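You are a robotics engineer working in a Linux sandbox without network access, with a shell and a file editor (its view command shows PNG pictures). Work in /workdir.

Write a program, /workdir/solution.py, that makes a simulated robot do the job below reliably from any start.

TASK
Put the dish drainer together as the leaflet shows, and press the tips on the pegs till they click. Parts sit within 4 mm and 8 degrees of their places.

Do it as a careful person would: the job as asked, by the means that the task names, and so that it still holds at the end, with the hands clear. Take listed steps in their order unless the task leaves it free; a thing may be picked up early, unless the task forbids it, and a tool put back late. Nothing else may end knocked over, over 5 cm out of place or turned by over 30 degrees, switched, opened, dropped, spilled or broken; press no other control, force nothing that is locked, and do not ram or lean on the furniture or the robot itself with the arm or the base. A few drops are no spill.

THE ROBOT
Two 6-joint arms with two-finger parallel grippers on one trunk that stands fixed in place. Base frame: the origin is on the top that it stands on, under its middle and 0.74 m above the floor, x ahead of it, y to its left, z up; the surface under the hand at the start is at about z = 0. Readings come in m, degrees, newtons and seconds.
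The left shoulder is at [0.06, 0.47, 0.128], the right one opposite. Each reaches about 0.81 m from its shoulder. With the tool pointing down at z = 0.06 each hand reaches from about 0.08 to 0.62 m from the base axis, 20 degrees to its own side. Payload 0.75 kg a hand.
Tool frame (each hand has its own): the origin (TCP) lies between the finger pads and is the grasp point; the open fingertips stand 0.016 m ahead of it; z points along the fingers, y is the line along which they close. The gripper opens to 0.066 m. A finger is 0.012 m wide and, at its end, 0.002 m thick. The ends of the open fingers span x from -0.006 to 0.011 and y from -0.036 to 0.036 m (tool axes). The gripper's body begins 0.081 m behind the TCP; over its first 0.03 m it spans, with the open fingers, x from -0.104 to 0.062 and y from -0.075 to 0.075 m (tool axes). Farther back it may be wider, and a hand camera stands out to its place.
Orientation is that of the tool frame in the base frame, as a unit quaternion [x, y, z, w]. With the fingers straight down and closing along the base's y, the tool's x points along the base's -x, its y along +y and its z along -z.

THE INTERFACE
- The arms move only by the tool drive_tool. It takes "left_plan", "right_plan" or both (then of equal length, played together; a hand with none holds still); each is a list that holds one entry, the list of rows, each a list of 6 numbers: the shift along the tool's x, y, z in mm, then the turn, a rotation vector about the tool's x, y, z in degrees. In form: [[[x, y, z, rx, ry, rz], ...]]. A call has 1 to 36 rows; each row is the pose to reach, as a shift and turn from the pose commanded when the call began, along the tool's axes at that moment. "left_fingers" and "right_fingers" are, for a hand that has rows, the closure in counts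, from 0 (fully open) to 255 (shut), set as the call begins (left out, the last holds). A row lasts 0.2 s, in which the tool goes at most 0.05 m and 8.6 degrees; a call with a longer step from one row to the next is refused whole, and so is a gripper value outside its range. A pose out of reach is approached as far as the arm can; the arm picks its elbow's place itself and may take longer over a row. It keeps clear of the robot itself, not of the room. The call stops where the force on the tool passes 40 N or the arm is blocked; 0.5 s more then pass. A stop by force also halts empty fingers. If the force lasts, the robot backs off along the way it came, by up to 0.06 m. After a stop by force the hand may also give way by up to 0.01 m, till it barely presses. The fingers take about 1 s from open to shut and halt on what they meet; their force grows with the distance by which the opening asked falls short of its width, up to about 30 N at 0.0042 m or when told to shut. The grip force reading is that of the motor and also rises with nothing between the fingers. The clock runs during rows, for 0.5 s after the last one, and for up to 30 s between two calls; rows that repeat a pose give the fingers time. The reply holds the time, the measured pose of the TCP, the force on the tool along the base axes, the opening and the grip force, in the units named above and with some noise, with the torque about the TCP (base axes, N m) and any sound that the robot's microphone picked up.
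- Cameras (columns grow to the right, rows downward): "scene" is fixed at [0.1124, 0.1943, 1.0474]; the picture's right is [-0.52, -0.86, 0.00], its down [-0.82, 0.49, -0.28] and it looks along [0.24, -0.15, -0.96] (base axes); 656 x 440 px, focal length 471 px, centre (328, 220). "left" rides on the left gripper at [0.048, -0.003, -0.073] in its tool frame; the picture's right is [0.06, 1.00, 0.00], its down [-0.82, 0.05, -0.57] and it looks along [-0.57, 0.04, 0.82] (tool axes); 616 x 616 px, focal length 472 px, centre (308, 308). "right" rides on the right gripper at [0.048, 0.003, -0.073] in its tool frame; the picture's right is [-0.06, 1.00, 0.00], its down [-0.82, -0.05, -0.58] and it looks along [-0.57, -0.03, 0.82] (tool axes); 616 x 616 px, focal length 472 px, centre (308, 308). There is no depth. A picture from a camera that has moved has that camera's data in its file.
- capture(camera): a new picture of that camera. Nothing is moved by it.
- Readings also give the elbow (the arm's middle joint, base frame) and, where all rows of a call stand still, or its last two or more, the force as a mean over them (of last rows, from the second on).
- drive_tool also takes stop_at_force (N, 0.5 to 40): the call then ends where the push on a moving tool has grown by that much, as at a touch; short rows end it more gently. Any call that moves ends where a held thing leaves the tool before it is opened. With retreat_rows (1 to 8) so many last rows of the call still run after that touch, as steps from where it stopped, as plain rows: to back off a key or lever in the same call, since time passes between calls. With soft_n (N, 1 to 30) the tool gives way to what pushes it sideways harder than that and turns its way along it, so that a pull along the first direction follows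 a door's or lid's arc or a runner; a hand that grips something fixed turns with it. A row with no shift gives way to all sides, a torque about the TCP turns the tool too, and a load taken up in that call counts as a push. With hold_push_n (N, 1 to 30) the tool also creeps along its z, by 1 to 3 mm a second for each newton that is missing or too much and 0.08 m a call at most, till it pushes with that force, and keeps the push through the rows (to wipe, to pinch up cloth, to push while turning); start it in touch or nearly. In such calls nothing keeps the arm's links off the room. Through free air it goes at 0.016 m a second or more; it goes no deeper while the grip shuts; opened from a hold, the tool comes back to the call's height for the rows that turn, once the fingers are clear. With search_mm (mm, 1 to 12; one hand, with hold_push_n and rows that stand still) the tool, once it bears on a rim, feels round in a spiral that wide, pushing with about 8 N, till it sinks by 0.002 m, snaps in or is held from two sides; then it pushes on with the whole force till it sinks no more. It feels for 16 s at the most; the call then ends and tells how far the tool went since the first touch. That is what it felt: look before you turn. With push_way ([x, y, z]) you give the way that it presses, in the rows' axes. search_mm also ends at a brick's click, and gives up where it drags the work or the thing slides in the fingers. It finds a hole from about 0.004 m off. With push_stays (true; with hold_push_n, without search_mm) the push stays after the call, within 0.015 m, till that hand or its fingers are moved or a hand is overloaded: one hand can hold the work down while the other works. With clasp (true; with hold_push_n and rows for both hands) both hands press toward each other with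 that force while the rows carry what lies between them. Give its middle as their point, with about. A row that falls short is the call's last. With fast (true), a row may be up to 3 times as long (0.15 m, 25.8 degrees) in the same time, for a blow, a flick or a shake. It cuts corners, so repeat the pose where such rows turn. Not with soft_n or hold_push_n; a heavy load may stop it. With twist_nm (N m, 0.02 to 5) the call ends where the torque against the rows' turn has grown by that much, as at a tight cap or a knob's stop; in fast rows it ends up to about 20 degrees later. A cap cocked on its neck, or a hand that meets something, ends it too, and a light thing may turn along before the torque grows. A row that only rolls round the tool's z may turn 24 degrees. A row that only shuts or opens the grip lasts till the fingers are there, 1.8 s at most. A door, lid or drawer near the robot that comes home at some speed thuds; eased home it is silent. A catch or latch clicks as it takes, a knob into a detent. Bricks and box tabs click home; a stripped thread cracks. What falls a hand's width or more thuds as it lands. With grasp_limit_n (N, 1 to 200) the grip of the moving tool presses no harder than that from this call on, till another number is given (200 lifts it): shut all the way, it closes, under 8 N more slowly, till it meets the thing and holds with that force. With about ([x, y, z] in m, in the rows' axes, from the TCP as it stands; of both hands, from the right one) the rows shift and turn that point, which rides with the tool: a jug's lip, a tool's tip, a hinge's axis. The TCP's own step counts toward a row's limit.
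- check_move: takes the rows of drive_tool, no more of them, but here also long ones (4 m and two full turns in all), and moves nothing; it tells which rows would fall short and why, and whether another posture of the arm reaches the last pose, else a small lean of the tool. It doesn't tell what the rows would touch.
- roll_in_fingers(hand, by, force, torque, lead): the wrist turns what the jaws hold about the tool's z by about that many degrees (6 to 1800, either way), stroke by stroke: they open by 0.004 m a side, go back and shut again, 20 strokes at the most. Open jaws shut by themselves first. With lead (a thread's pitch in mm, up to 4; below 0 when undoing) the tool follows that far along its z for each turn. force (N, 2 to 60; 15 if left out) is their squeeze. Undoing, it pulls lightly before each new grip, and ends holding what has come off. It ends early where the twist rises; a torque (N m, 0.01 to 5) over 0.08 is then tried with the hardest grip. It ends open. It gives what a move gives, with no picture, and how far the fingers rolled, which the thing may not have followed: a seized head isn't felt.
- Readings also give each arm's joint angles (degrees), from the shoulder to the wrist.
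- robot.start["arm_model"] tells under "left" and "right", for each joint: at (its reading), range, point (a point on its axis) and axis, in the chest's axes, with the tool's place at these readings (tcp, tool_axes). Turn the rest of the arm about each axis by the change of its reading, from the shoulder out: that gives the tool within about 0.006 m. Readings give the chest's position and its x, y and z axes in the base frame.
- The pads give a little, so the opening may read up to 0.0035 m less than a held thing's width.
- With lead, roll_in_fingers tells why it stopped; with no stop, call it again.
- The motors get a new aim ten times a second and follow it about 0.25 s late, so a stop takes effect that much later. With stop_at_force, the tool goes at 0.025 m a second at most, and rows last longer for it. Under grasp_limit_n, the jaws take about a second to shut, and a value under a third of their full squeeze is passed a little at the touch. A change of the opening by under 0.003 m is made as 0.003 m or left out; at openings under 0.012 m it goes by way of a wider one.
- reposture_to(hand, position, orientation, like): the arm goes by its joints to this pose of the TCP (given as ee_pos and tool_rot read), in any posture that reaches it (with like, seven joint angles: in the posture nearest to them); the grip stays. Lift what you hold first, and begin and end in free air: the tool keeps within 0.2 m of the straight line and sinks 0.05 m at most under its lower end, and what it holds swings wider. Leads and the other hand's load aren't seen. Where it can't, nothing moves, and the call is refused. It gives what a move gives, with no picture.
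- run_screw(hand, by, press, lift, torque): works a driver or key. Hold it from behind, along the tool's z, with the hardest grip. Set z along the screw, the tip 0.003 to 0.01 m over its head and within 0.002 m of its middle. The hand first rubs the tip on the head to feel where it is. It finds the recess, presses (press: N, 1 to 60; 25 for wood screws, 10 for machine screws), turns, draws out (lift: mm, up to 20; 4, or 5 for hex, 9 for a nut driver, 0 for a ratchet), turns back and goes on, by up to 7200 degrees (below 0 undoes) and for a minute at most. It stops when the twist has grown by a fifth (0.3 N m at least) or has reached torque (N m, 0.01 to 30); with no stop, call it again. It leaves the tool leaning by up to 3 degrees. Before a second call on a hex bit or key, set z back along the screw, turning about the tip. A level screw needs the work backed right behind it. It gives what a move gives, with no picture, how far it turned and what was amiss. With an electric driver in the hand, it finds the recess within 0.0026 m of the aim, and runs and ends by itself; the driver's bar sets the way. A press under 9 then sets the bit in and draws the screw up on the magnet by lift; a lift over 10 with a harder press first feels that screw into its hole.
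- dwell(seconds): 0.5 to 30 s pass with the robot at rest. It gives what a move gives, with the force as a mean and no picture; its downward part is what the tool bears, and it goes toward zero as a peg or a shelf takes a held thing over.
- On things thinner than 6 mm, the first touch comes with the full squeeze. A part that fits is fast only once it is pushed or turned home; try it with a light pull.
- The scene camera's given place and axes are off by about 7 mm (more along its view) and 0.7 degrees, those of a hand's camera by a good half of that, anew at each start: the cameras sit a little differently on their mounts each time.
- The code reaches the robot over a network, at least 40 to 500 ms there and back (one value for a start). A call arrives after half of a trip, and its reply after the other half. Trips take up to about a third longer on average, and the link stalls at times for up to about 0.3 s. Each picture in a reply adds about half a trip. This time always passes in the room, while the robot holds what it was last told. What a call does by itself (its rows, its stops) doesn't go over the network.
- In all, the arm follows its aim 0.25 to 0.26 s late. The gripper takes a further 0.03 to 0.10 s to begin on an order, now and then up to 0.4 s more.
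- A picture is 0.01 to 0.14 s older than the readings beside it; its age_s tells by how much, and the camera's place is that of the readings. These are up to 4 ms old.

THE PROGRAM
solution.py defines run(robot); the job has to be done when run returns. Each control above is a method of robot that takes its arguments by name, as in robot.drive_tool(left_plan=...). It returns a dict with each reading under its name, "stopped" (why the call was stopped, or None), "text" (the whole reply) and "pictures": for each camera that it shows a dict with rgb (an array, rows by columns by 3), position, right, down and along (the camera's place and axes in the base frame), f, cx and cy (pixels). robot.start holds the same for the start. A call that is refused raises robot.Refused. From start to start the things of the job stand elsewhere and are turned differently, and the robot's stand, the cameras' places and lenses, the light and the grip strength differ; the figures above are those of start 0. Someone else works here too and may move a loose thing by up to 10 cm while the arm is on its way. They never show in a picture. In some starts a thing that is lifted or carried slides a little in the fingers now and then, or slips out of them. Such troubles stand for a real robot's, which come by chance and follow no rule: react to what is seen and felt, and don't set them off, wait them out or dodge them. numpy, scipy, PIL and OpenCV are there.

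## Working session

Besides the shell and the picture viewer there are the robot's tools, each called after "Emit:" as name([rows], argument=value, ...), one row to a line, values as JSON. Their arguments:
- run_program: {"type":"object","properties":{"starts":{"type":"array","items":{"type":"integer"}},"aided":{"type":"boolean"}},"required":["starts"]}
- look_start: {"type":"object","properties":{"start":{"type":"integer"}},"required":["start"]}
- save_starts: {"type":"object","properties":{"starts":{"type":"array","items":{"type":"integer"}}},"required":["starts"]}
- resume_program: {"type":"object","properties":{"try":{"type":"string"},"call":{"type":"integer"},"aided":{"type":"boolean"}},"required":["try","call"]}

Start 0 reads:
t: 0.0
left_ee_pos: [0.3468, 0.0612, 0.2114]
left_tool_rot: [0.003, 1.0, 0.01, -0.007]
left_force: [-0.2, 1.0, -0.5]
left_ft_torque: [-0.06, -0.04, 0.0]
left_finger_gap: 0.066
left_grip_force: 0.1
left_joint angles: [54.9, 32.3, 0.0, 46.0, 0.0, 103.2, 54.5]
left_elbow: [0.1811, 0.298, 0.3501]
right_ee_pos: [0.285, -0.2095, 0.2915]
right_tool_rot: [-0.002, 1.0, -0.008, -0.007]
right_force: [0.3, 0.0, 0.7]
right_ft_torque: [0.01, -0.02, -0.02]
right_finger_gap: 0.066
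right_grip_force: 0.1
right_joint angles: [49.2, -0.9, 0.0, 78.9, 0.0, 103.2, 48.9]
right_elbow: [0.0958, -0.4281, 0.429]
chest position: [-0.0, 0.0001, 0.128]
chest axes: [[1.0, -0.0002, 0.0], [0.0002, 1.0, 0.0], [0.0, 0.0, 1.0]]
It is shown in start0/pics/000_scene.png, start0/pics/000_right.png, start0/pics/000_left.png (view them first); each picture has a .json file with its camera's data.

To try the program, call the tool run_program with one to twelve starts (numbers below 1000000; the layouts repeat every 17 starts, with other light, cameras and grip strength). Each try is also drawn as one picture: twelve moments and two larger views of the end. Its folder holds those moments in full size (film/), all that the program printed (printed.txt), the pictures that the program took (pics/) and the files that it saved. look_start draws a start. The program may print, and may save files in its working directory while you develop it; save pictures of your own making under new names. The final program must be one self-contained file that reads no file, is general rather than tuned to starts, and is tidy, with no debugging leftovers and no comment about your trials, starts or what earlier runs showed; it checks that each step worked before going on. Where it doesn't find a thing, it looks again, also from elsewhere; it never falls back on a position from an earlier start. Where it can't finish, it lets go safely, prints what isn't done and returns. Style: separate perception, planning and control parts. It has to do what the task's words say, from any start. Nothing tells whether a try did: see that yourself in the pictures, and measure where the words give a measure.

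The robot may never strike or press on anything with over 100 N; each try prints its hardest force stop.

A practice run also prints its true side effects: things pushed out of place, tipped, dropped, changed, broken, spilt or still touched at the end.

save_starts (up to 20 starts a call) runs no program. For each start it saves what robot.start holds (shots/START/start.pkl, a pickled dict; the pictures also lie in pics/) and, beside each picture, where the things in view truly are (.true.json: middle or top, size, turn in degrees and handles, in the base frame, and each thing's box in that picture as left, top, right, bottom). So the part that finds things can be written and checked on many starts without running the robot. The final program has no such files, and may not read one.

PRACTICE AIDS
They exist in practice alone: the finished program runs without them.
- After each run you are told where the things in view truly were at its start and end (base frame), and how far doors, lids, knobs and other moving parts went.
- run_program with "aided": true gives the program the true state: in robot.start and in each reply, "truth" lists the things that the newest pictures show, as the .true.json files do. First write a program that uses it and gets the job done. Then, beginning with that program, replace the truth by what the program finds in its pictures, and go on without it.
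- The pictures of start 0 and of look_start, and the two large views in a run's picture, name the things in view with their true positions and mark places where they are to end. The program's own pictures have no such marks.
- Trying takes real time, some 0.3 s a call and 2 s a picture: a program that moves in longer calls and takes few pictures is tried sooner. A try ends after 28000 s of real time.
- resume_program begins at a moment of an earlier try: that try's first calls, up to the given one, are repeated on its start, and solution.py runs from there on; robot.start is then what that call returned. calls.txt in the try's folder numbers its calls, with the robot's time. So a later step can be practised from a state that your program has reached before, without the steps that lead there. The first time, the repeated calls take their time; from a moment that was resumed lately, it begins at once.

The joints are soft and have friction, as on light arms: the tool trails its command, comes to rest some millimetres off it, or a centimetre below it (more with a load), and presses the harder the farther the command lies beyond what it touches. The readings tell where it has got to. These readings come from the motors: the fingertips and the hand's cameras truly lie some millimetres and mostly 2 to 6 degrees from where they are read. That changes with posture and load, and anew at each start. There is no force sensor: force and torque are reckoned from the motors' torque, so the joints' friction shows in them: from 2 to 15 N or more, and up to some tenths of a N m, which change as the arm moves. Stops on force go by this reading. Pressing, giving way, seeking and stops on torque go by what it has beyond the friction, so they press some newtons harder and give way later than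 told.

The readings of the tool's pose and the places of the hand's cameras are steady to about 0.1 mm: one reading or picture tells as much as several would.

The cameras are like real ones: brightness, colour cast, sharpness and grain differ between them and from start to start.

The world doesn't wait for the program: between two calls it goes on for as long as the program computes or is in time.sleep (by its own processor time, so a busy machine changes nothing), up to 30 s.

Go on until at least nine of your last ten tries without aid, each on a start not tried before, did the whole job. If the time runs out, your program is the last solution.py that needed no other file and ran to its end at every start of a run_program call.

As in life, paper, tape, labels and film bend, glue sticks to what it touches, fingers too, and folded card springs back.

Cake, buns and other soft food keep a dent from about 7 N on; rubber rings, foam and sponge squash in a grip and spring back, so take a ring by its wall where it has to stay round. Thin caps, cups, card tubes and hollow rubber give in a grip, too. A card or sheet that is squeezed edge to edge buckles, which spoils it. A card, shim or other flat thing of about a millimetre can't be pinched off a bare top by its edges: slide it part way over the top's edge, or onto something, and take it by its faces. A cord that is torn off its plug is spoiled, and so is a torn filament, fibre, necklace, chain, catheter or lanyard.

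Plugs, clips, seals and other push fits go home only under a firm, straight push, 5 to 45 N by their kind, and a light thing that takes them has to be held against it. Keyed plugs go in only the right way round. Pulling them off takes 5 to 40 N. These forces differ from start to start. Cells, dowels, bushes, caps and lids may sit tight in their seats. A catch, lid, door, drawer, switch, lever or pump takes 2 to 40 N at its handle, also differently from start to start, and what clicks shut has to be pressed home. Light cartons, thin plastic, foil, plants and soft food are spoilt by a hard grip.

```bash
cd /workdir; ls -laR . | head -50; cat start0/pics/*.json; nproc; free -g; python3 -V
```

```text
.:
total 16
drwxr-xr-x  4 agent agent 4096 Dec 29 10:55 .
drwxr-xr-x 22 root  root  4096 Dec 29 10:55 ..
drwxr-xr-x  2 agent agent 4096 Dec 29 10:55 pics
drwxr-xr-x  3 agent agent 4096 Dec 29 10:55 start0

./pics:
total 8
drwxr-xr-x 2 agent agent 4096 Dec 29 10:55 .
drwxr-xr-x 4 agent agent 4096 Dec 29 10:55 ..

./start0:
total 12
drwxr-xr-x 3 agent agent 4096 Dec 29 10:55 .
drwxr-xr-x 4 agent agent 4096 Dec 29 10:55 ..
drwxr-xr-x 2 agent agent 4096 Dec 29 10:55 pics

./start0/pics:
total 1504
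drwxr-xr-x 2 agent agent   4096 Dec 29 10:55 .
drwxr-xr-x 3 agent agent   4096 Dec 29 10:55 ..
-rw-r--r-- 1 agent agent    196 Jan  1  1970 000_left.json
-rw-r--r-- 1 agent agent 568464 Jan  1  1970 000_left.png
-rw-r--r-- 1 agent agent    199 Jan  1  1970 000_right.json
-rw-r--r-- 1 agent agent 507231 Jan  1  1970 000_right.png
-rw-r--r-- 1 agent agent    197 Jan  1  1970 000_scene.json
-rw-r--r-- 1 agent agent 441982 Jan  1  1970 000_scene.png
{"position": [0.2991, 0.0572, 0.2862], "right": [-0.054, 0.9984, 0.0188], "down": [0.8235, 0.034, 0.5662], "along": [0.5647, 0.0461, -0.8241], "f": 471.8, "cx": 308.0, "cy": 308.0, "age_s": 0.024}{"position": [0.2387, -0.2055, 0.3648], "right": [0.0544, 0.9984, -0.017], "down": [0.8229, -0.0352, 0.5671], "along": [0.5655, -0.045, -0.8235], "f": 471.8, "cx": 308.0, "cy": 308.0, "age_s": 0.048}{"position": [0.1124, 0.1943, 1.0474], "right": [-0.5154, -0.8569, 0.0], "down": [-0.8218, 0.4943, -0.2833], "along": [0.2427, -0.146, -0.959], "f": 471.4, "cx": 328.0, "cy": 220.0, "age_s": 0.035}2
               total        used        free      shared  buff/cache   available
Mem:               3           0           3           0           0           3
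Swap:              0           0           0
Python 3.13.15
```

View /workdir/start0/pics/000_scene.png

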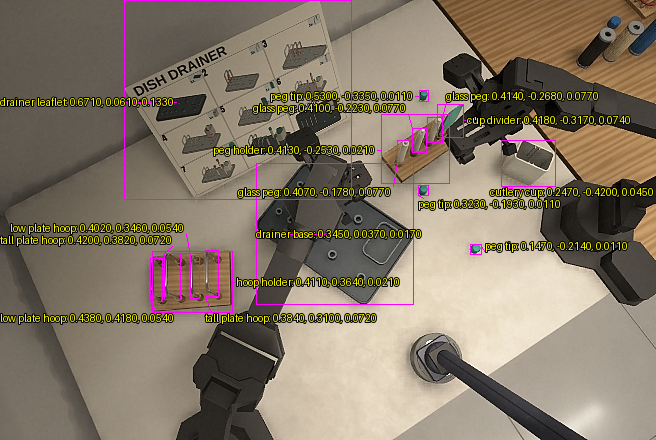

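View /workdir/start0/pics/000_left.png

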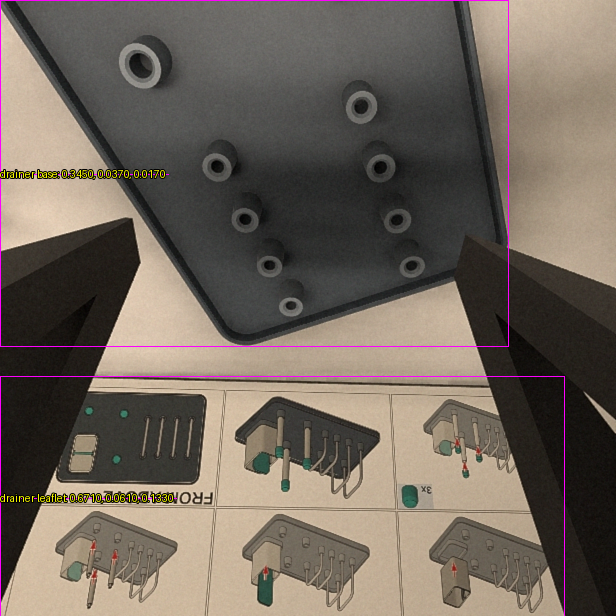

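View /workdir/start0/pics/000_right.png

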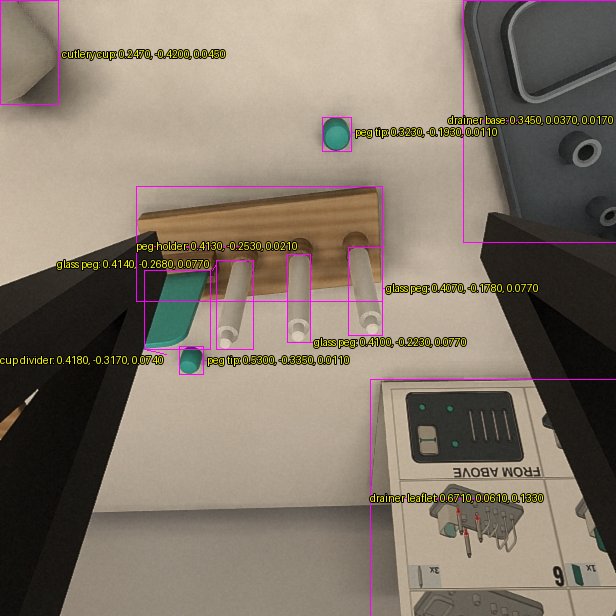

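Emit:
save_starts(starts=[0,1,2,3,4,5,6,7,8,9,10,11,12,13,14,15,16])

```text
shots/0: start.pkl, pics/000_scene.true.json, pics/000_right.true.json, pics/000_left.true.json
shots/1: start.pkl, pics/000_scene.true.json, pics/000_right.true.json, pics/000_left.true.json
shots/2: start.pkl, pics/000_scene.true.json, pics/000_right.true.json, pics/000_left.true.json
shots/3: start.pkl, pics/000_scene.true.json, pics/000_right.true.json, pics/000_left.true.json
shots/4: start.pkl, pics/000_scene.true.json, pics/000_right.true.json, pics/000_left.true.json
shots/5: start.pkl, pics/000_scene.true.json, pics/000_right.true.json, pics/000_left.true.json
shots/6: start.pkl, pics/000_scene.true.json, pics/000_right.true.json, pics/000_left.true.json
shots/7: start.pkl, pics/000_scene.true.json, pics/000_right.true.json, pics/000_left.true.json
shots/8: start.pkl, pics/000_scene.true.json, pics/000_right.true.json, pics/000_left.true.json
shots/9: start.pkl, pics/000_scene.true.json, pics/000_right.true.json, pics/000_left.true.json
shots/10: start.pkl, pics/000_scene.true.json, pics/000_right.true.json, pics/000_left.true.json
shots/11: start.pkl, pics/000_scene.true.json, pics/000_right.true.json, pics/000_left.true.json
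shots/12: start.pkl, pics/000_scene.true.json, pics/000_right.true.json, pics/000_left.true.json
shots/13: start.pkl, pics/000_scene.true.json, pics/000_right.true.json, pics/000_left.true.json
shots/14: start.pkl, pics/000_scene.true.json, pics/000_right.true.json, pics/000_left.true.json
shots/15: start.pkl, pics/000_scene.true.json, pics/000_right.true.json, pics/000_left.true.json
shots/16: start.pkl, pics/000_scene.true.json, pics/000_right.true.json, pics/000_left.true.json
```

```bash
cd /workdir; ls -R shots/0; cat shots/0/pics/000_scene.true.json; python3 -c "
import pickle
d=pickle.load(open('shots/0/start.pkl','rb'))
for k,v in d.items():
    if k=='pictures':
        for c,p in v.items(): print(c,{a:(b if a!='rgb' else b.shape) for a,b in p.items()})
    else: print(k,v)
"; pip list 2>/dev/null
```

```text
shots/0:
pics
start.pkl

shots/0/pics:
000_left.json
000_left.png
000_left.true.json
000_right.json
000_right.png
000_right.true.json
000_scene.json
000_scene.png
000_scene.true.json
{"time_s": 0.0, "things": [{"name": "drainer base", "centre": [0.345, 0.037, 0.017], "size": [0.31, 0.2, 0.034], "yaw": -157.0, "tilt": 0, "foot_top_z": [0.0, 0.034], "box": [256, 163, 413, 304]}, {"name": "tall plate hoop", "centre": [0.42, 0.382, 0.072], "size": [0.006, 0.087, 0.109], "yaw": -116.0, "tilt": 0, "foot_top_z": [0.018, 0.127], "box": [164, 253, 180, 299]}, {"name": "tall plate hoop", "centre": [0.384, 0.31, 0.072], "size": [0.006, 0.087, 0.109], "yaw": -116.0, "tilt": 0, "foot_top_z": [0.018, 0.127], "box": [205, 250, 218, 296]}, {"name": "low plate hoop", "centre": [0.438, 0.418, 0.054], "size": [0.006, 0.087, 0.072], "yaw": -116.0, "tilt": 0, "foot_top_z": [0.018, 0.09], "box": [150, 258, 162, 301]}, {"name": "low plate hoop", "centre": [0.402, 0.346, 0.054],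 "size": [0.006, 0.087, 0.072], "yaw": -116.0, "tilt": 0, "foot_top_z": [0.018, 0.09], "box": [190, 255, 199, 298]}, {"name": "glass peg", "centre": [0.407, -0.178, 0.077], "size": [0.016, 0.016, 0.118], "yaw": -85.0, "tilt": 0, "foot_top_z": [0.018, 0.136], "box": [397, 140, 409, 163]}, {"name": "glass peg", "centre": [0.41, -0.223, 0.077], "size": [0.016, 0.016, 0.118], "yaw": -85.0, "tilt": 0, "foot_top_z": [0.018, 0.136], "box": [412, 128, 426, 152]}, {"name": "glass peg", "centre": [0.414, -0.268, 0.077], "size": [0.016, 0.016, 0.118], "yaw": -85.0, "tilt": 0, "foot_top_z": [0.018, 0.136], "box": [427, 117, 442, 142]}, {"name": "cutlery cup", "centre": [0.247, -0.42, 0.045], "size": [0.052, 0.08, 0.09], "yaw": 122.0, "tilt": 0, "foot_top_z": [0.0, 0.09], "box": [501, 140, 555, 186]}, {"name": "cup divider", "centre": [0.418, -0.317, 0.074], "size": [0.045, 0.004, 0.112], "yaw": -85.0, "tilt": 0, "foot_top_z": [0.018, 0.13], "box": [437, 104, 463, 137]}, {"name": "peg tip", "centre": [0.147, -0.214, 0.011], "size": [0.02, 0.02, 0.022], "yaw": -70.0, "tilt": 0, "foot_top_z": [0.0, 0.022], "box": [470, 244, 481, 254]}, {"name": "peg tip", "centre": [0.323, -0.193, 0.011], "size": [0.02, 0.02, 0.022], "yaw": 118.0, "tilt": 0, "foot_top_z": [0.0, 0.022], "box": [418, 185, 428, 195]}, {"name": "peg tip", "centre": [0.53, -0.335, 0.011], "size": [0.02, 0.02, 0.022], "yaw": 127.0, "tilt": 0, "foot_top_z": [0.0, 0.022], "box": [419, 90, 428, 101]}, {"name": "peg holder", "centre": [0.413, -0.253, 0.021], "size": [0.19, 0.08, 0.042], "yaw": -85.0, "tilt": 0, "foot_top_z": [0.0, 0.042], "box": [381, 114, 449, 183]}, {"name": "drainer leaflet", "centre": [0.671, 0.061, 0.133], "size": [0.42, 0.193, 0.265], "yaw": -91.0, "tilt": 0, "foot_top_z": [0.0, 0.265], "box": [124, 0, 351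, 199]}, {"name": "hoop holder", "centre": [0.411, 0.364, 0.021], "size": [0.17, 0.12, 0.042], "yaw": -116.0, "tilt": 0, "foot_top_z": [0.0, 0.042], "box": [152, 251, 232, 312]}]}stopped None
text t: 0.0
left_ee_pos: [0.3468, 0.0612, 0.2114]
left_tool_rot: [0.003, 1.0, 0.01, -0.007]
left_force: [-0.2, 1.0, -0.5]
left_ft_torque: [-0.06, -0.04, 0.0]
left_finger_gap: 0.066
left_grip_force: 0.1
left_joint angles: [54.9, 32.3, 0.0, 46.0, 0.0, 103.2, 54.5]
left_elbow: [0.1811, 0.298, 0.3501]
right_ee_pos: [0.285, -0.2095, 0.2915]
right_tool_rot: [-0.002, 1.0, -0.008, -0.007]
right_force: [0.3, 0.0, 0.7]
right_ft_torque: [0.01, -0.02, -0.02]
right_finger_gap: 0.066
right_grip_force: 0.1
right_joint angles: [49.2, -0.9, 0.0, 78.9, 0.0, 103.2, 48.9]
right_elbow: [0.0958, -0.4281, 0.429]
chest position: [-0.0, 0.0001, 0.128]
chest axes: [[1.0, -0.0002, 0.0], [0.0002, 1.0, 0.0], [0.0, 0.0, 1.0]]
t 0.0
left_ee_pos [0.3468, 0.0612, 0.2114]
left_tool_rot [0.003, 1.0, 0.01, -0.007]
left_force [-0.2, 1.0, -0.5]
left_ft_torque [-0.06, -0.04, 0.0]
left_finger_gap 0.066
left_grip_force 0.1
left_joint angles [54.9, 32.3, 0.0, 46.0, 0.0, 103.2, 54.5]
left_elbow [0.1811, 0.298, 0.3501]
right_ee_pos [0.285, -0.2095, 0.2915]
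right_tool_rot [-0.002, 1.0, -0.008, -0.007]
right_force [0.3, 0.0, 0.7]
right_ft_torque [0.01, -0.02, -0.02]
right_finger_gap 0.066
right_grip_force 0.1
right_joint angles [49.2, -0.9, 0.0, 78.9, 0.0, 103.2, 48.9]
right_elbow [0.0958, -0.4281, 0.429]
chest position [-0.0, 0.0001, 0.128]
chest axes [[1.0, -0.0002, 0.0], [0.0002, 1.0, 0.0], [0.0, 0.0, 1.0]]
scene {'position': array([0.1124, 0.1943, 1.0474]), 'right': array([-0.5154, -0.8569,  0.    ]), 'down': array([-0.8218,  0.4943, -0.2833]), 'along': array([ 0.2427, -0.146 , -0.959 ]), 'f': 471.4, 'cx': 328.0, 'cy': 220.0, 'age_s': 0.035, 'rgb': (440, 656, 3)}
right {'position': array([ 0.2387, -0.2055,  0.3648]), 'right': array([ 0.0544,  0.9984, -0.017 ]), 'down': array([ 0.8229, -0.0352,  0.5671]), 'along': array([ 0.5655, -0.045 , -0.8235]), 'f': 471.8, 'cx': 308.0, 'cy': 308.0, 'age_s': 0.048, 'rgb': (616, 616, 3)}
left {'position': array([0.2991, 0.0572, 0.2862]), 'right': array([-0.054 ,  0.9984,  0.0188]), 'down': array([0.8235, 0.034 , 0.5662]), 'along': array([ 0.5647,  0.0461, -0.8241]), 'f': 471.8, 'cx': 308.0, 'cy': 308.0, 'age_s': 0.024, 'rgb': (616, 616, 3)}
arm_model {'left': {'at': [54.93, 32.27, 0.0, 45.96, 0.04, 103.2, 54.52], 'range': [[-175.0, 175.0], [-104.0, 70.0], [0.0, 0.0], [2.0, 178.0], [-175.0, 175.0], [-105.0, 126.0], [-175.0, 175.0]], 'point': [[0.06, 0.47, -0.048], [0.06, 0.47, 0.0], [0.06, 0.47, 0.0], [0.181, 0.2977, 0.2219], [0.2934, 0.1374, 0.2627], [0.3497, 0.0573, 0.2831], [0.3481, 0.0594, 0.1784]], 'axis': [[0.0, 0.0, -1.0], [0.8185, 0.5745, 0.0], [0.0, 0.0, 0.0], [0.8185, 0.5745, 0.0], [-0.5625, 0.8013, -0.204], [0.8186, 0.5744, -0.0006], [0.0148, -0.02, 0.9997]], 'slides': [False, False, False, False, False, False, False], 'tcp': [0.3468, 0.0613, 0.0834], 'tool_axes': [[-0.9999,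 0.0065, 0.0142], [0.0068, 0.9998, 0.0199], [-0.014, 0.02, -0.9997]]}, 'right': {'at': [49.18, -0.87, 0.0, 78.87, 0.03, 103.19, 48.91], 'range': [[-175.0, 175.0], [-104.0, 70.0], [0.0, 0.0], [2.0, 178.0], [-175.0, 175.0], [-105.0, 126.0], [-175.0, 175.0]], 'point': [[0.06, -0.47, -0.048], [0.06, -0.47, 0.0], [0.06, -0.47, 0.0], [0.0959, -0.4284, 0.3009], [0.2238, -0.2803, 0.3425], [0.2877, -0.2063, 0.3633], [0.2863, -0.2079, 0.2586]], 'axis': [[0.0, 0.0, 1.0], [-0.7568, 0.6536, 0.0], [0.0, 0.0, 0.0], [-0.7568, 0.6536, 0.0], [0.6393, 0.7403, 0.208], [-0.7569, 0.6535, 0.0006], [-0.0139, -0.0152, -0.9998]], 'slides': [False, False, False, False, False, False, False], 'tcp': [0.285, -0.2093, 0.1636], 'tool_axes': [[-0.9999, -0.004, 0.0132], [-0.0042, 0.9999, -0.0152], [-0.0131, -0.0152, -0.9998]]}}
```

```bash
cd /workdir; mkdir -p v; python3 -c "
from PIL import Image
for k in range(0,17,6):
    W=Image.new('RGB',(656*2,440*3))
    for i in range(6):
        if k+i<17:
            W.paste(Image.open(f'shots/{k+i}/pics/000_scene.png'),((i%2)*656,(i//2)*440))
    W.save(f'v/m{k}.png')
"
```

```text
(no output)
```

View /workdir/v/m0.png

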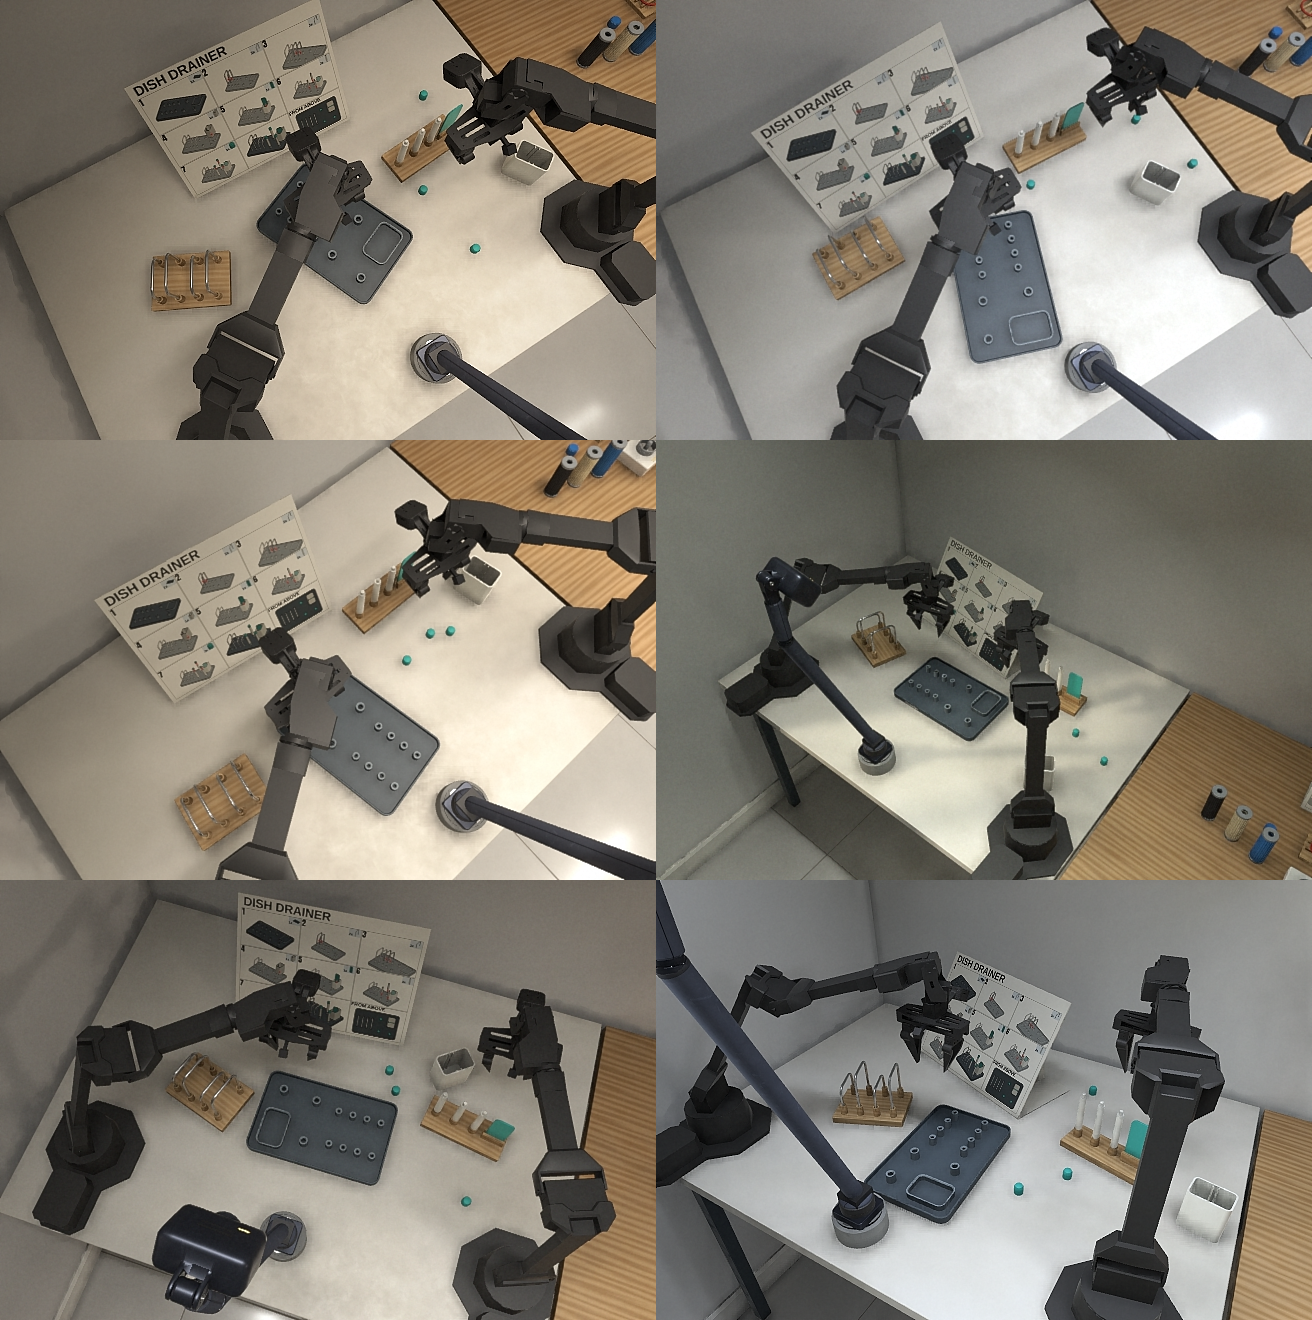

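View /workdir/v/m6.png

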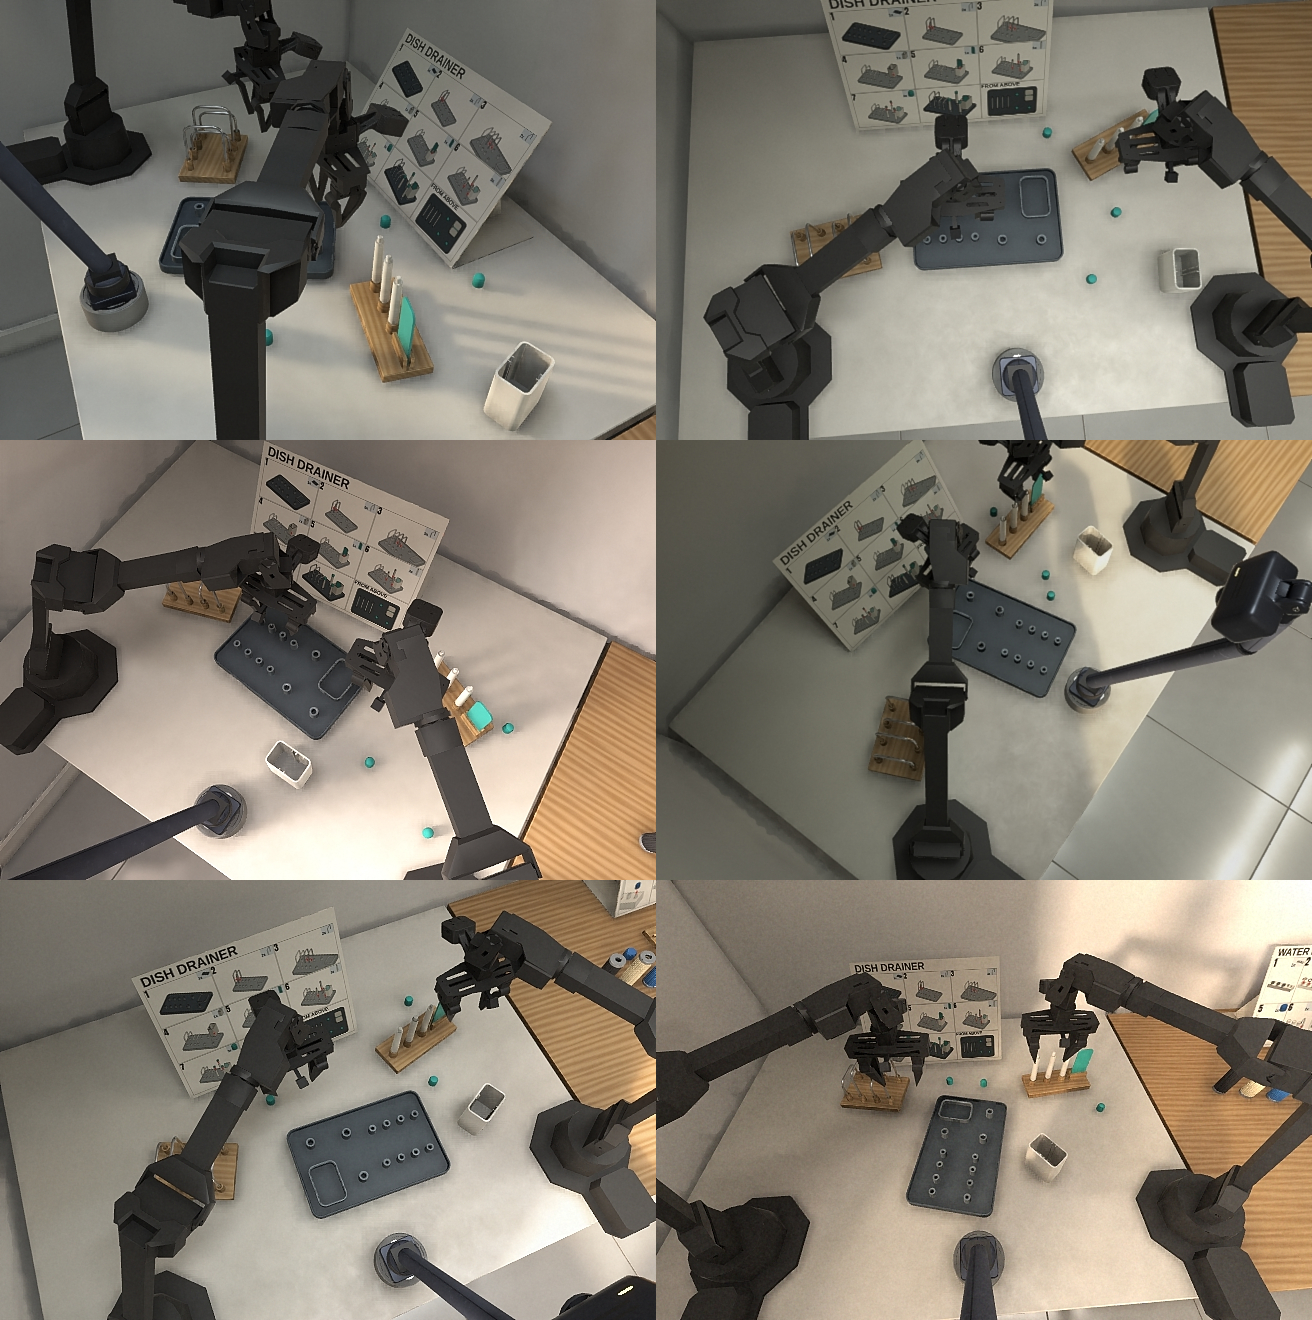

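View /workdir/v/m12.png

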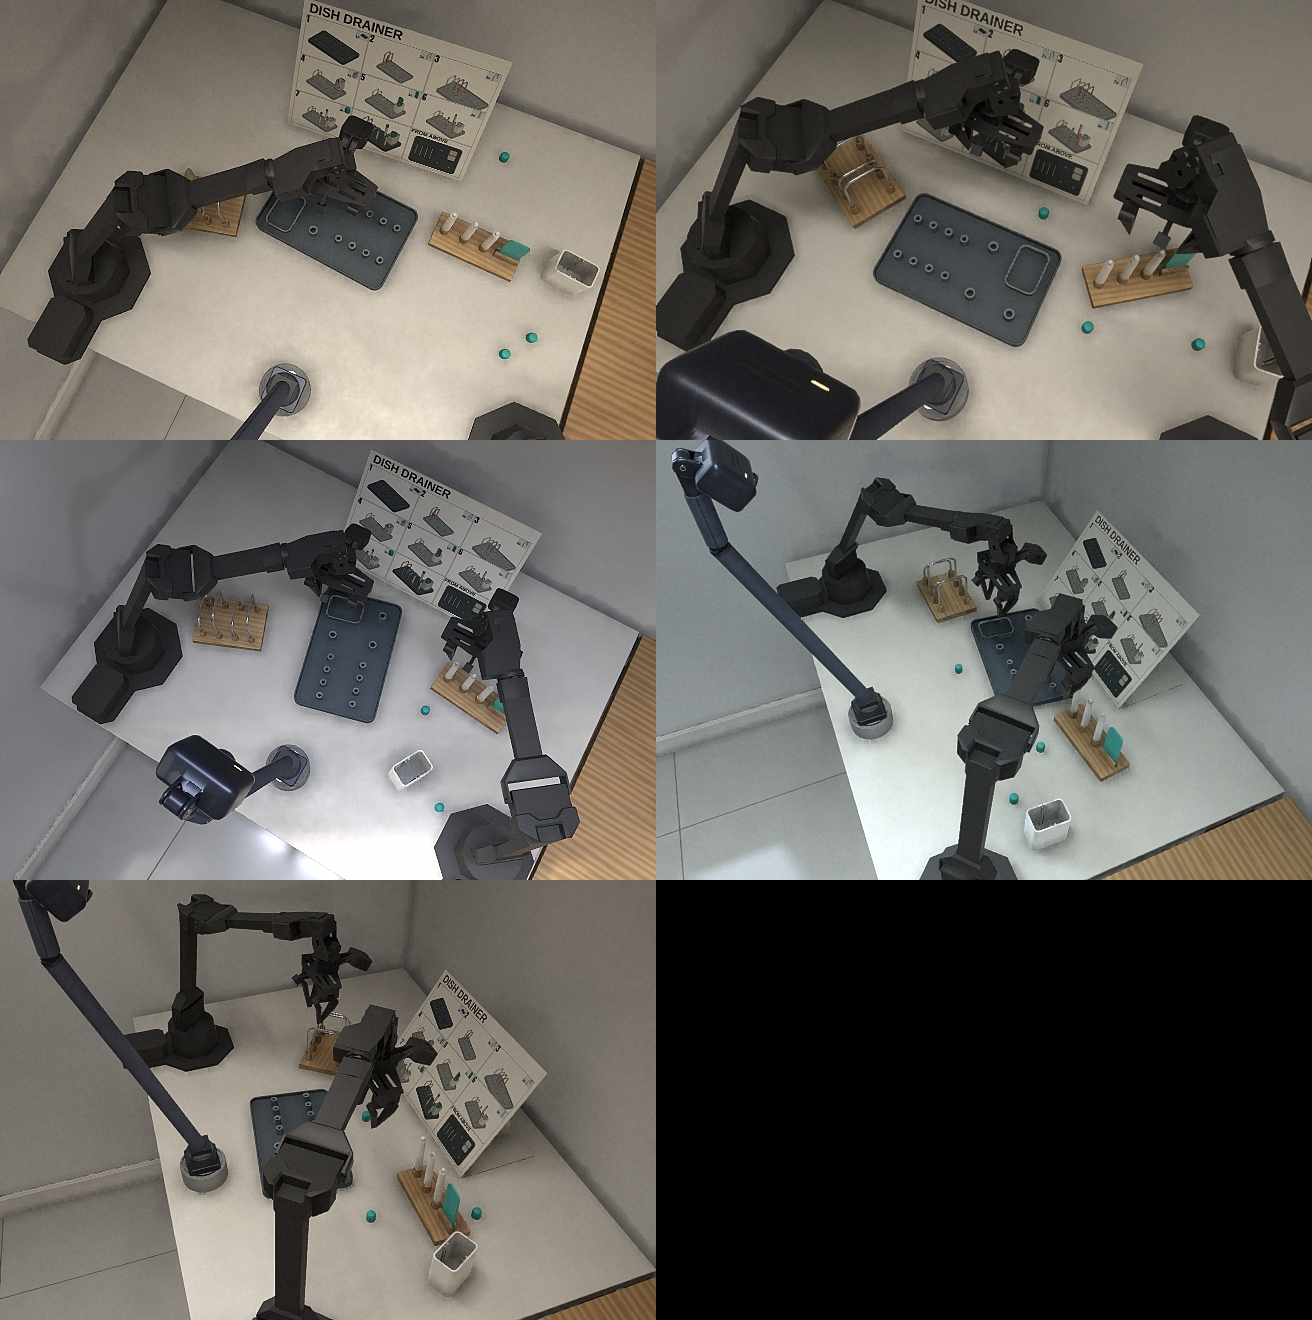

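```bash
cd /workdir; python3 -c "
import json,pickle,numpy as np
for s in range(17):
    T={}
    d=pickle.load(open(f'shots/{s}/start.pkl','rb'))
    th=json.load(open(f'shots/{s}/pics/000_scene.true.json'))['things']
    print(s,'cam',d['pictures']['scene']['position'],d['pictures']['scene']['f'],d['pictures']['scene']['rgb'].shape,'L',d['left_ee_pos'],'R',d['right_ee_pos'],d['arm_model']['left']['point'][1],d['chest position'],d['pictures']['left']['f'])
    print('   ',' | '.join(f\"{t['name'].split()[-2][:4]}{t['name'].split()[-1][:4]} {t['centre'][0]:.2f},{t['centre'][1]:.2f},{t['yaw']:.0f}\" for t in th if 'plate' not in t['name'] and 'glass' not in t['name']))
    print('   ',sorted(set((t['name'][-9:],tuple(t['size'])) for t in th)) if s<2 else hash(tuple(sorted(set((t['name'],tuple(t['size'])) for t in th)))), len(th))
"; python3 -c "import numpy,scipy,cv2,PIL;print(numpy.__version__,scipy.__version__,cv2.__version__,PIL.__version__)"; python3 -c "import matplotlib" ; python3 -c "import torch"; python3 -c "import sklearn"; which gcc cc g++
```

```text
0 cam [0.1124 0.1943 1.0474] 471.4 (440, 656, 3) L [0.3468, 0.0612, 0.2114] R [0.285, -0.2095, 0.2915] [0.06, 0.47, 0.0] [-0.0, 0.0001, 0.128] 471.8
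    draibase 0.34,0.04,-157 | cutlcup 0.25,-0.42,122 | cupdivi 0.42,-0.32,-85 | pegtip 0.15,-0.21,-70 | pegtip 0.32,-0.19,118 | pegtip 0.53,-0.34,127 | peghold 0.41,-0.25,-85 | draileaf 0.67,0.06,-91 | hoophold 0.41,0.36,-116
    [('eg holder', (0.19, 0.08, 0.042)), ('glass peg', (0.016, 0.016, 0.118)), ('iner base', (0.31, 0.2, 0.034)), ('late hoop', (0.006, 0.087, 0.072)), ('late hoop', (0.006, 0.087, 0.109)), ('op holder', (0.17, 0.12, 0.042)), ('p divider', (0.045, 0.004, 0.112)), ('peg tip', (0.02, 0.02, 0.022)), ('r leaflet', (0.42, 0.193, 0.265)), ('tlery cup', (0.052, 0.08, 0.09))] 16
1 cam [0.1141 0.1892 1.0687] 480.7 (440, 656, 3) L [0.3444, 0.0793, 0.2429] R [0.3973, -0.2753, 0.2138] [0.06, 0.47, 0.0] [-0.0001, -0.0, 0.1278] 471.8
    draibase 0.24,0.07,162 | cutlcup 0.26,-0.34,122 | cupdivi 0.48,-0.26,-91 | pegtip 0.26,-0.47,91 | pegtip 0.41,-0.11,-75 | pegtip 0.43,-0.42,-1 | peghold 0.48,-0.20,-91 | draileaf 0.65,0.14,-84 | hoophold 0.45,0.32,-89
    [('eg holder', (0.19, 0.08, 0.042)), ('glass peg', (0.016, 0.016, 0.118)), ('iner base', (0.31, 0.2, 0.034)), ('late hoop', (0.006, 0.087, 0.072)), ('late hoop', (0.006, 0.087, 0.109)), ('op holder', (0.17, 0.12, 0.042)), ('p divider', (0.045, 0.004, 0.112)), ('peg tip', (0.02, 0.02, 0.022)), ('r leaflet', (0.42, 0.193, 0.265)), ('tlery cup', (0.052, 0.08, 0.09))] 16
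2 cam [0.1317 0.2478 1.0753] 498.9 (440, 656, 3) L [0.3247, 0.1379, 0.2126] R [0.3582, -0.2141, 0.2136] [0.06, 0.47, 0.0] [0.0001, 0.0, 0.1278] 471.8
    draibase 0.25,0.06,11 | cutlcup 0.34,-0.38,-79 | cupdivi 0.46,-0.27,-90 | pegtip 0.29,-0.26,83 | pegtip 0.30,-0.14,-143 | pegtip 0.32,-0.23,72 | peghold 0.46,-0.20,-90 | hoophold 0.33,0.36,-96 | draileaf 0.64,0.10,-97
    -3107606540033113325 16
3 cam [-0.6241 -0.8509  1.3776] 604.4 (440, 656, 3) L [0.3401, 0.0931, 0.211] R [0.3602, -0.2101, 0.2127] [0.06, 0.47, 0.0] [-0.0, 0.0, 0.1279] 471.8
    draibase 0.30,-0.01,-90 | cutlcup 0.21,-0.39,32 | cupdivi 0.51,-0.32,-88 | pegtip 0.42,-0.39,167 | pegtip 0.38,-0.50,-91 | pegtip 0.37,-0.23,-178 | peghold 0.51,-0.25,-88 | draileaf 0.60,0.10,-99 | hoophold 0.34,0.33,-109
    -3107606540033113325 16
4 cam [-0.1571 -0.132   1.3215] 604.4 (440, 656, 3) L [0.3404, 0.0907, 0.2117] R [0.4287, -0.3374, 0.214] [0.06, 0.47, 0.0] [-0.0, -0.0, 0.1279] 471.8
    draibase 0.26,-0.00,91 | cutlcup 0.48,-0.24,38 | cupdivi 0.35,-0.38,-99 | pegtip 0.20,-0.35,-60 | pegtip 0.45,-0.11,-84 | pegtip 0.40,-0.14,165 | peghold 0.36,-0.31,-99 | draileaf 0.59,0.10,-84 | hoophold 0.26,0.28,-108
    -3107606540033113325 16
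5 cam [-0.4269 -0.4859  0.7609] 489.4 (440, 656, 3) L [0.2867, 0.0162, 0.2111] R [0.4295, -0.3763, 0.2372] [0.06, 0.47, 0.0] [0.0001, -0.0002, 0.1281] 471.8
    draibase 0.23,-0.03,-178 | cutlcup 0.32,-0.56,-9 | cupdivi 0.41,-0.40,-103 | pegtip 0.32,-0.29,-2 | pegtip 0.63,-0.24,9 | pegtip 0.23,-0.22,-77 | peghold 0.42,-0.34,-103 | hoophold 0.29,0.21,-66 | draileaf 0.60,0.05,-110
    -3107606540033113325 16
6 cam [ 0.0137 -0.7318  0.747 ] 585.0 (440, 656, 3) L [0.3229, 0.1416, 0.2128] R [0.3194, -0.1485, 0.2135] [0.06, 0.47, 0.0] [-0.0002, -0.0001, 0.128] 471.8
    draibase 0.26,0.06,151 | cutlcup 0.47,-0.43,-70 | cupdivi 0.37,-0.30,-103 | pegtip 0.51,-0.01,-175 | pegtip 0.57,-0.22,-6 | pegtip 0.20,-0.17,-137 | peghold 0.38,-0.24,-103 | hoophold 0.28,0.34,-120 | draileaf 0.65,0.04,-89
    -3107606540033113325 16
7 cam [0.0864 0.0677 1.0823] 524.3 (440, 656, 3) L [0.2741, 0.0919, 0.2736] R [0.3419, -0.2402, 0.2461] [0.06, 0.47, 0.0] [-0.0001, -0.0, 0.1281] 471.8
    draibase 0.32,0.04,-91 | cutlcup 0.17,-0.34,85 | cupdivi 0.49,-0.32,-65 | pegtip 0.50,-0.11,-166 | pegtip 0.17,-0.17,-88 | pegtip 0.31,-0.24,133 | peghold 0.46,-0.27,-65 | hoophold 0.28,0.35,-81 | draileaf 0.64,0.09,-90
    -3107606540033113325 16
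8 cam [ 0.04   -0.2419  1.0393] 487.7 (440, 656, 3) L [0.3454, 0.0708, 0.2103] R [0.3018, -0.1841, 0.2748] [0.06, 0.47, 0.0] [0.0, -0.0, 0.1281] 471.8
    draibase 0.34,0.06,-96 | cutlcup 0.15,-0.07,178 | cupdivi 0.42,-0.34,-116 | pegtip 0.24,-0.20,-29 | pegtip 0.46,-0.41,6 | pegtip 0.18,-0.37,-107 | draileaf 0.61,0.10,-87 | peghold 0.45,-0.28,-116 | hoophold 0.39,0.34,-74
    -3107606540033113325 16
9 cam [-0.0457  0.4434  1.3401] 599.0 (440, 656, 3) L [0.3518, 0.0257, 0.2153] R [0.3451, -0.2355, 0.2444] [0.06, 0.47, 0.0] [-0.0, 0.0, 0.1281] 471.8
    draibase 0.24,0.00,10 | cutlcup 0.18,-0.30,78 | cupdivi 0.37,-0.34,-92 | pegtip 0.20,-0.16,13 | pegtip 0.45,-0.27,-33 | pegtip 0.24,-0.20,-139 | peghold 0.38,-0.28,-92 | draileaf 0.57,0.02,-97 | hoophold 0.28,0.33,-66
    -3107606540033113325 16
10 cam [-0.021   0.1682  1.0332] 496.0 (440, 656, 3) L [0.344, 0.0773, 0.2348] R [0.3541, -0.275, 0.2509] [0.06, 0.47, 0.0] [0.0, -0.0, 0.128] 471.8
    draibase 0.23,-0.04,87 | cutlcup 0.21,-0.29,29 | cupdivi 0.45,-0.32,-75 | pegtip 0.32,-0.25,-88 | pegtip 0.42,0.11,-12 | pegtip 0.54,-0.29,-87 | peghold 0.44,-0.26,-75 | draileaf 0.60,0.07,-88 | hoophold 0.33,0.32,-114
    -3107606540033113325 15
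11 cam [-0.0819 -0.0055  0.6527] 280.6 (440, 656, 3) L [0.3225, 0.1443, 0.2133] R [0.3703, -0.1921, 0.213] [0.06, 0.47, 0.0] [-0.0, 0.0001, 0.1281] 471.8
    draibase 0.25,0.03,-13 | cutlcup 0.20,-0.17,129 | cupdivi 0.47,-0.32,-83 | pegtip 0.36,-0.37,65 | pegtip 0.49,0.06,-48 | pegtip 0.47,-0.04,-168 | peghold 0.46,-0.26,-83 | hoophold 0.46,0.28,-100 | draileaf 0.66,0.10,-89
    -3107606540033113325 16
12 cam [ 0.0252 -0.1021  1.2332] 579.4 (440, 656, 3) L [0.3482, 0.0516, 0.2115] R [0.2713, -0.7662, 0.2537] [0.06, 0.47, 0.0] [0.0001, 0.0002, 0.128] 471.8
    draibase 0.37,0.05,85 | cutlcup 0.44,-0.44,-7 | cupdivi 0.43,-0.32,-92 | pegtip 0.66,-0.24,179 | pegtip 0.30,-0.42,91 | pegtip 0.24,-0.38,-120 | sedicart 0.38,-0.81,-90 | carbcart 0.40,-0.74,-90 | minecart 0.36,-0.89,-90 | draileaf 0.65,0.04,-87
    -7648730296651071095 16
13 cam [-0.0935 -0.1344  1.0556] 577.9 (440, 656, 3) L [0.3451, 0.071, 0.2338] R [0.2835, -0.2122, 0.3194] [0.06, 0.47, 0.0] [0.0, -0.0001, 0.1279] 471.8
    draibase 0.22,0.06,-90 | cutlcup 0.28,-0.47,-84 | cupdivi 0.38,-0.29,-53 | pegtip 0.21,-0.19,1 | pegtip 0.39,-0.03,-101 | pegtip 0.27,-0.38,69 | draileaf 0.54,0.11,-89 | peghold 0.34,-0.24,-53 | hoophold 0.29,0.34,-120
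    -3107606540033113325 15
14 cam [-0.1315 -0.1729  1.392 ] 604.4 (440, 656, 3) L [0.3435, 0.0789, 0.2121] R [0.35, -0.2281, 0.2379] [0.06, 0.47, 0.0] [0.0001, -0.0002, 0.128] 471.8
    draibase 0.31,0.02,15 | cutlcup 0.13,-0.24,-118 | cupdivi 0.36,-0.35,-96 | pegtip 0.28,-0.21,-34 | pegtip 0.10,-0.34,100 | pegtip 0.59,-0.29,-14 | peghold 0.37,-0.29,-96 | draileaf 0.62,-0.03,-90 | hoophold 0.23,0.31,-67
    -3107606540033113325 16
15 cam [-0.0471 -0.8091  1.1304] 569.9 (440, 656, 3) L [0.347, 0.0633, 0.2118] R [0.3662, -0.1985, 0.2133] [0.06, 0.47, 0.0] [0.0001, -0.0001, 0.128] 471.8
    draibase 0.41,0.04,83 | cutlcup 0.26,-0.41,88 | cupdivi 0.46,-0.32,-84 | pegtip 0.25,0.07,-179 | pegtip 0.34,-0.22,-11 | pegtip 0.23,-0.32,-17 | peghold 0.45,-0.25,-84 | draileaf 0.65,0.02,-89 | hoophold 0.31,0.34,-89
    -3107606540033113325 16
16 cam [-0.0268 -0.9086  1.0463] 604.4 (440, 656, 3) L [0.317, 0.1567, 0.2667] R [0.3092, -0.1715, 0.2659] [0.06, 0.47, 0.0] [-0.0002, 0.0, 0.128] 471.8
    draibase 0.23,0.03,-98 | cutlcup 0.40,-0.41,-63 | cupdivi 0.44,-0.30,-90 | pegtip 0.52,-0.29,75 | pegtip 0.30,-0.23,-19 | pegtip 0.41,0.05,-24 | peghold 0.44,-0.24,-90 | hoophold 0.41,0.32,-127 | draileaf 0.62,0.02,-89
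    -3107606540033113325 16
2.3.5 1.16.1 4.12.0 12.3.0Traceback (most recent call last):
  File "<string>", line 1, in <module>
    import matplotlib
ModuleNotFoundError: No module named 'matplotlib'
Traceback (most recent call last):
  File "<string>", line 1, in <module>
    import torch
ModuleNotFoundError: No module named 'torch'
Traceback (most recent call last):
  File "<string>", line 1, in <module>
    import sklearn
ModuleNotFoundError: No module named 'sklearn'
which: no gcc in (/usr/local/sbin:/usr/local/bin:/usr/sbin:/usr/bin:/sbin:/bin)
which: no cc in (/usr/local/sbin:/usr/local/bin:/usr/sbin:/usr/bin:/sbin:/bin)
which: no g++ in (/usr/local/sbin:/usr/local/bin:/usr/sbin:/usr/bin:/sbin:/bin)
```

```bash
cd /workdir; mkdir -p dev; cat > dev/xlib.py <<'EOF'
import numpy as np, pickle, json, time
from scipy.spatial.transform import Rotation as Rot
np.set_printoptions(precision=4, suppress=True, linewidth=200)
DOWN = np.array([[-1.,0,0],[0,1,0],[0,0,-1]])
def Rz(a): return Rot.from_euler('z',a,degrees=True).as_matrix()
def Ry(a): return Rot.from_euler('y',a,degrees=True).as_matrix()
def Rx(a): return Rot.from_euler('x',a,degrees=True).as_matrix()
class Arm:
    def __init__(s, robot, name):
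        s.robot, s.name = robot, name
        s.upd(robot.start); s.cp, s.cR = s.p.copy(), s.R.copy()
    def upd(s, r):
        s.r = r
        s.p = np.array(r[s.name+'_ee_pos']); s.R = Rot.from_quat(r[s.name+'_tool_rot']).as_matrix()
    def rows(s, p, R, step=0.03, ang=7, hold=0):
        d = s.cR.T@(np.array(p)-s.cp); rv = Rot.from_matrix(s.cR.T@R).as_rotvec(degrees=True)
        n = int(max(1, np.ceil(np.linalg.norm(d)/step), np.ceil(np.linalg.norm(rv)/ang)))
        rows = [list(np.r_[d*1000*(i+1)/n, rv*(i+1)/n]) for i in range(n)]
        return rows + [rows[-1]]*hold
    def go(s, p, R=None, fingers=None, step=0.03, ang=7, hold=0, **kw):
        R = s.cR if R is None else R
        rows = s.rows(p, R, step, ang, hold)
        a = {s.name+'_plan': [[[float(x) for x in r] for r in rows]]}
        if fingers is not None: a[s.name+'_fingers'] = int(fingers)
        r = s.robot.drive_tool(**a, **kw)
        s.cp, s.cR = np.array(p,float), R
        s.upd(r)
        e = Rot.from_matrix(s.R@s.cR.T).as_rotvec(degrees=True)
        print(s.name, 't %.1f'%r['t'], 'cmd', s.cp, 'err mm', np.round((s.p-s.cp)*1000,1), 'deg', np.round(e,1), 'F', r[s.name+'_force'], 'gap', r[s.name+'_finger_gap'], r['stopped'])
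        return r
EOF
cat > dev/e1.py <<'EOF'
def run(robot):
    L, R = Arm(robot,'left'), Arm(robot,'right')
    print(robot.start.keys())
    r = L.go([0.35,0.2,0.3], DOWN)
    print(r['text']); print(r.keys(), r['pictures'].keys())
    for y in (0.17,0.06,-0.05):
        r = L.go([0.46,y,0.30], Ry(-35)@DOWN)
        r = robot.capture(camera='left')
    print(r['text']); print(r.keys())
    for y in (-0.05,0.06,0.17):
        r = L.go([0.47,y,0.19], Ry(-35)@DOWN)
        r = robot.capture(camera='left')
    L.go([0.3,0.3,0.3],DOWN)
    robot.capture(camera='left')
    r=robot.capture(camera='scene')
    print(r.get('truth'))
EOF
cat dev/xlib.py dev/e1.py > solution.py
```

```text
(no output)
```

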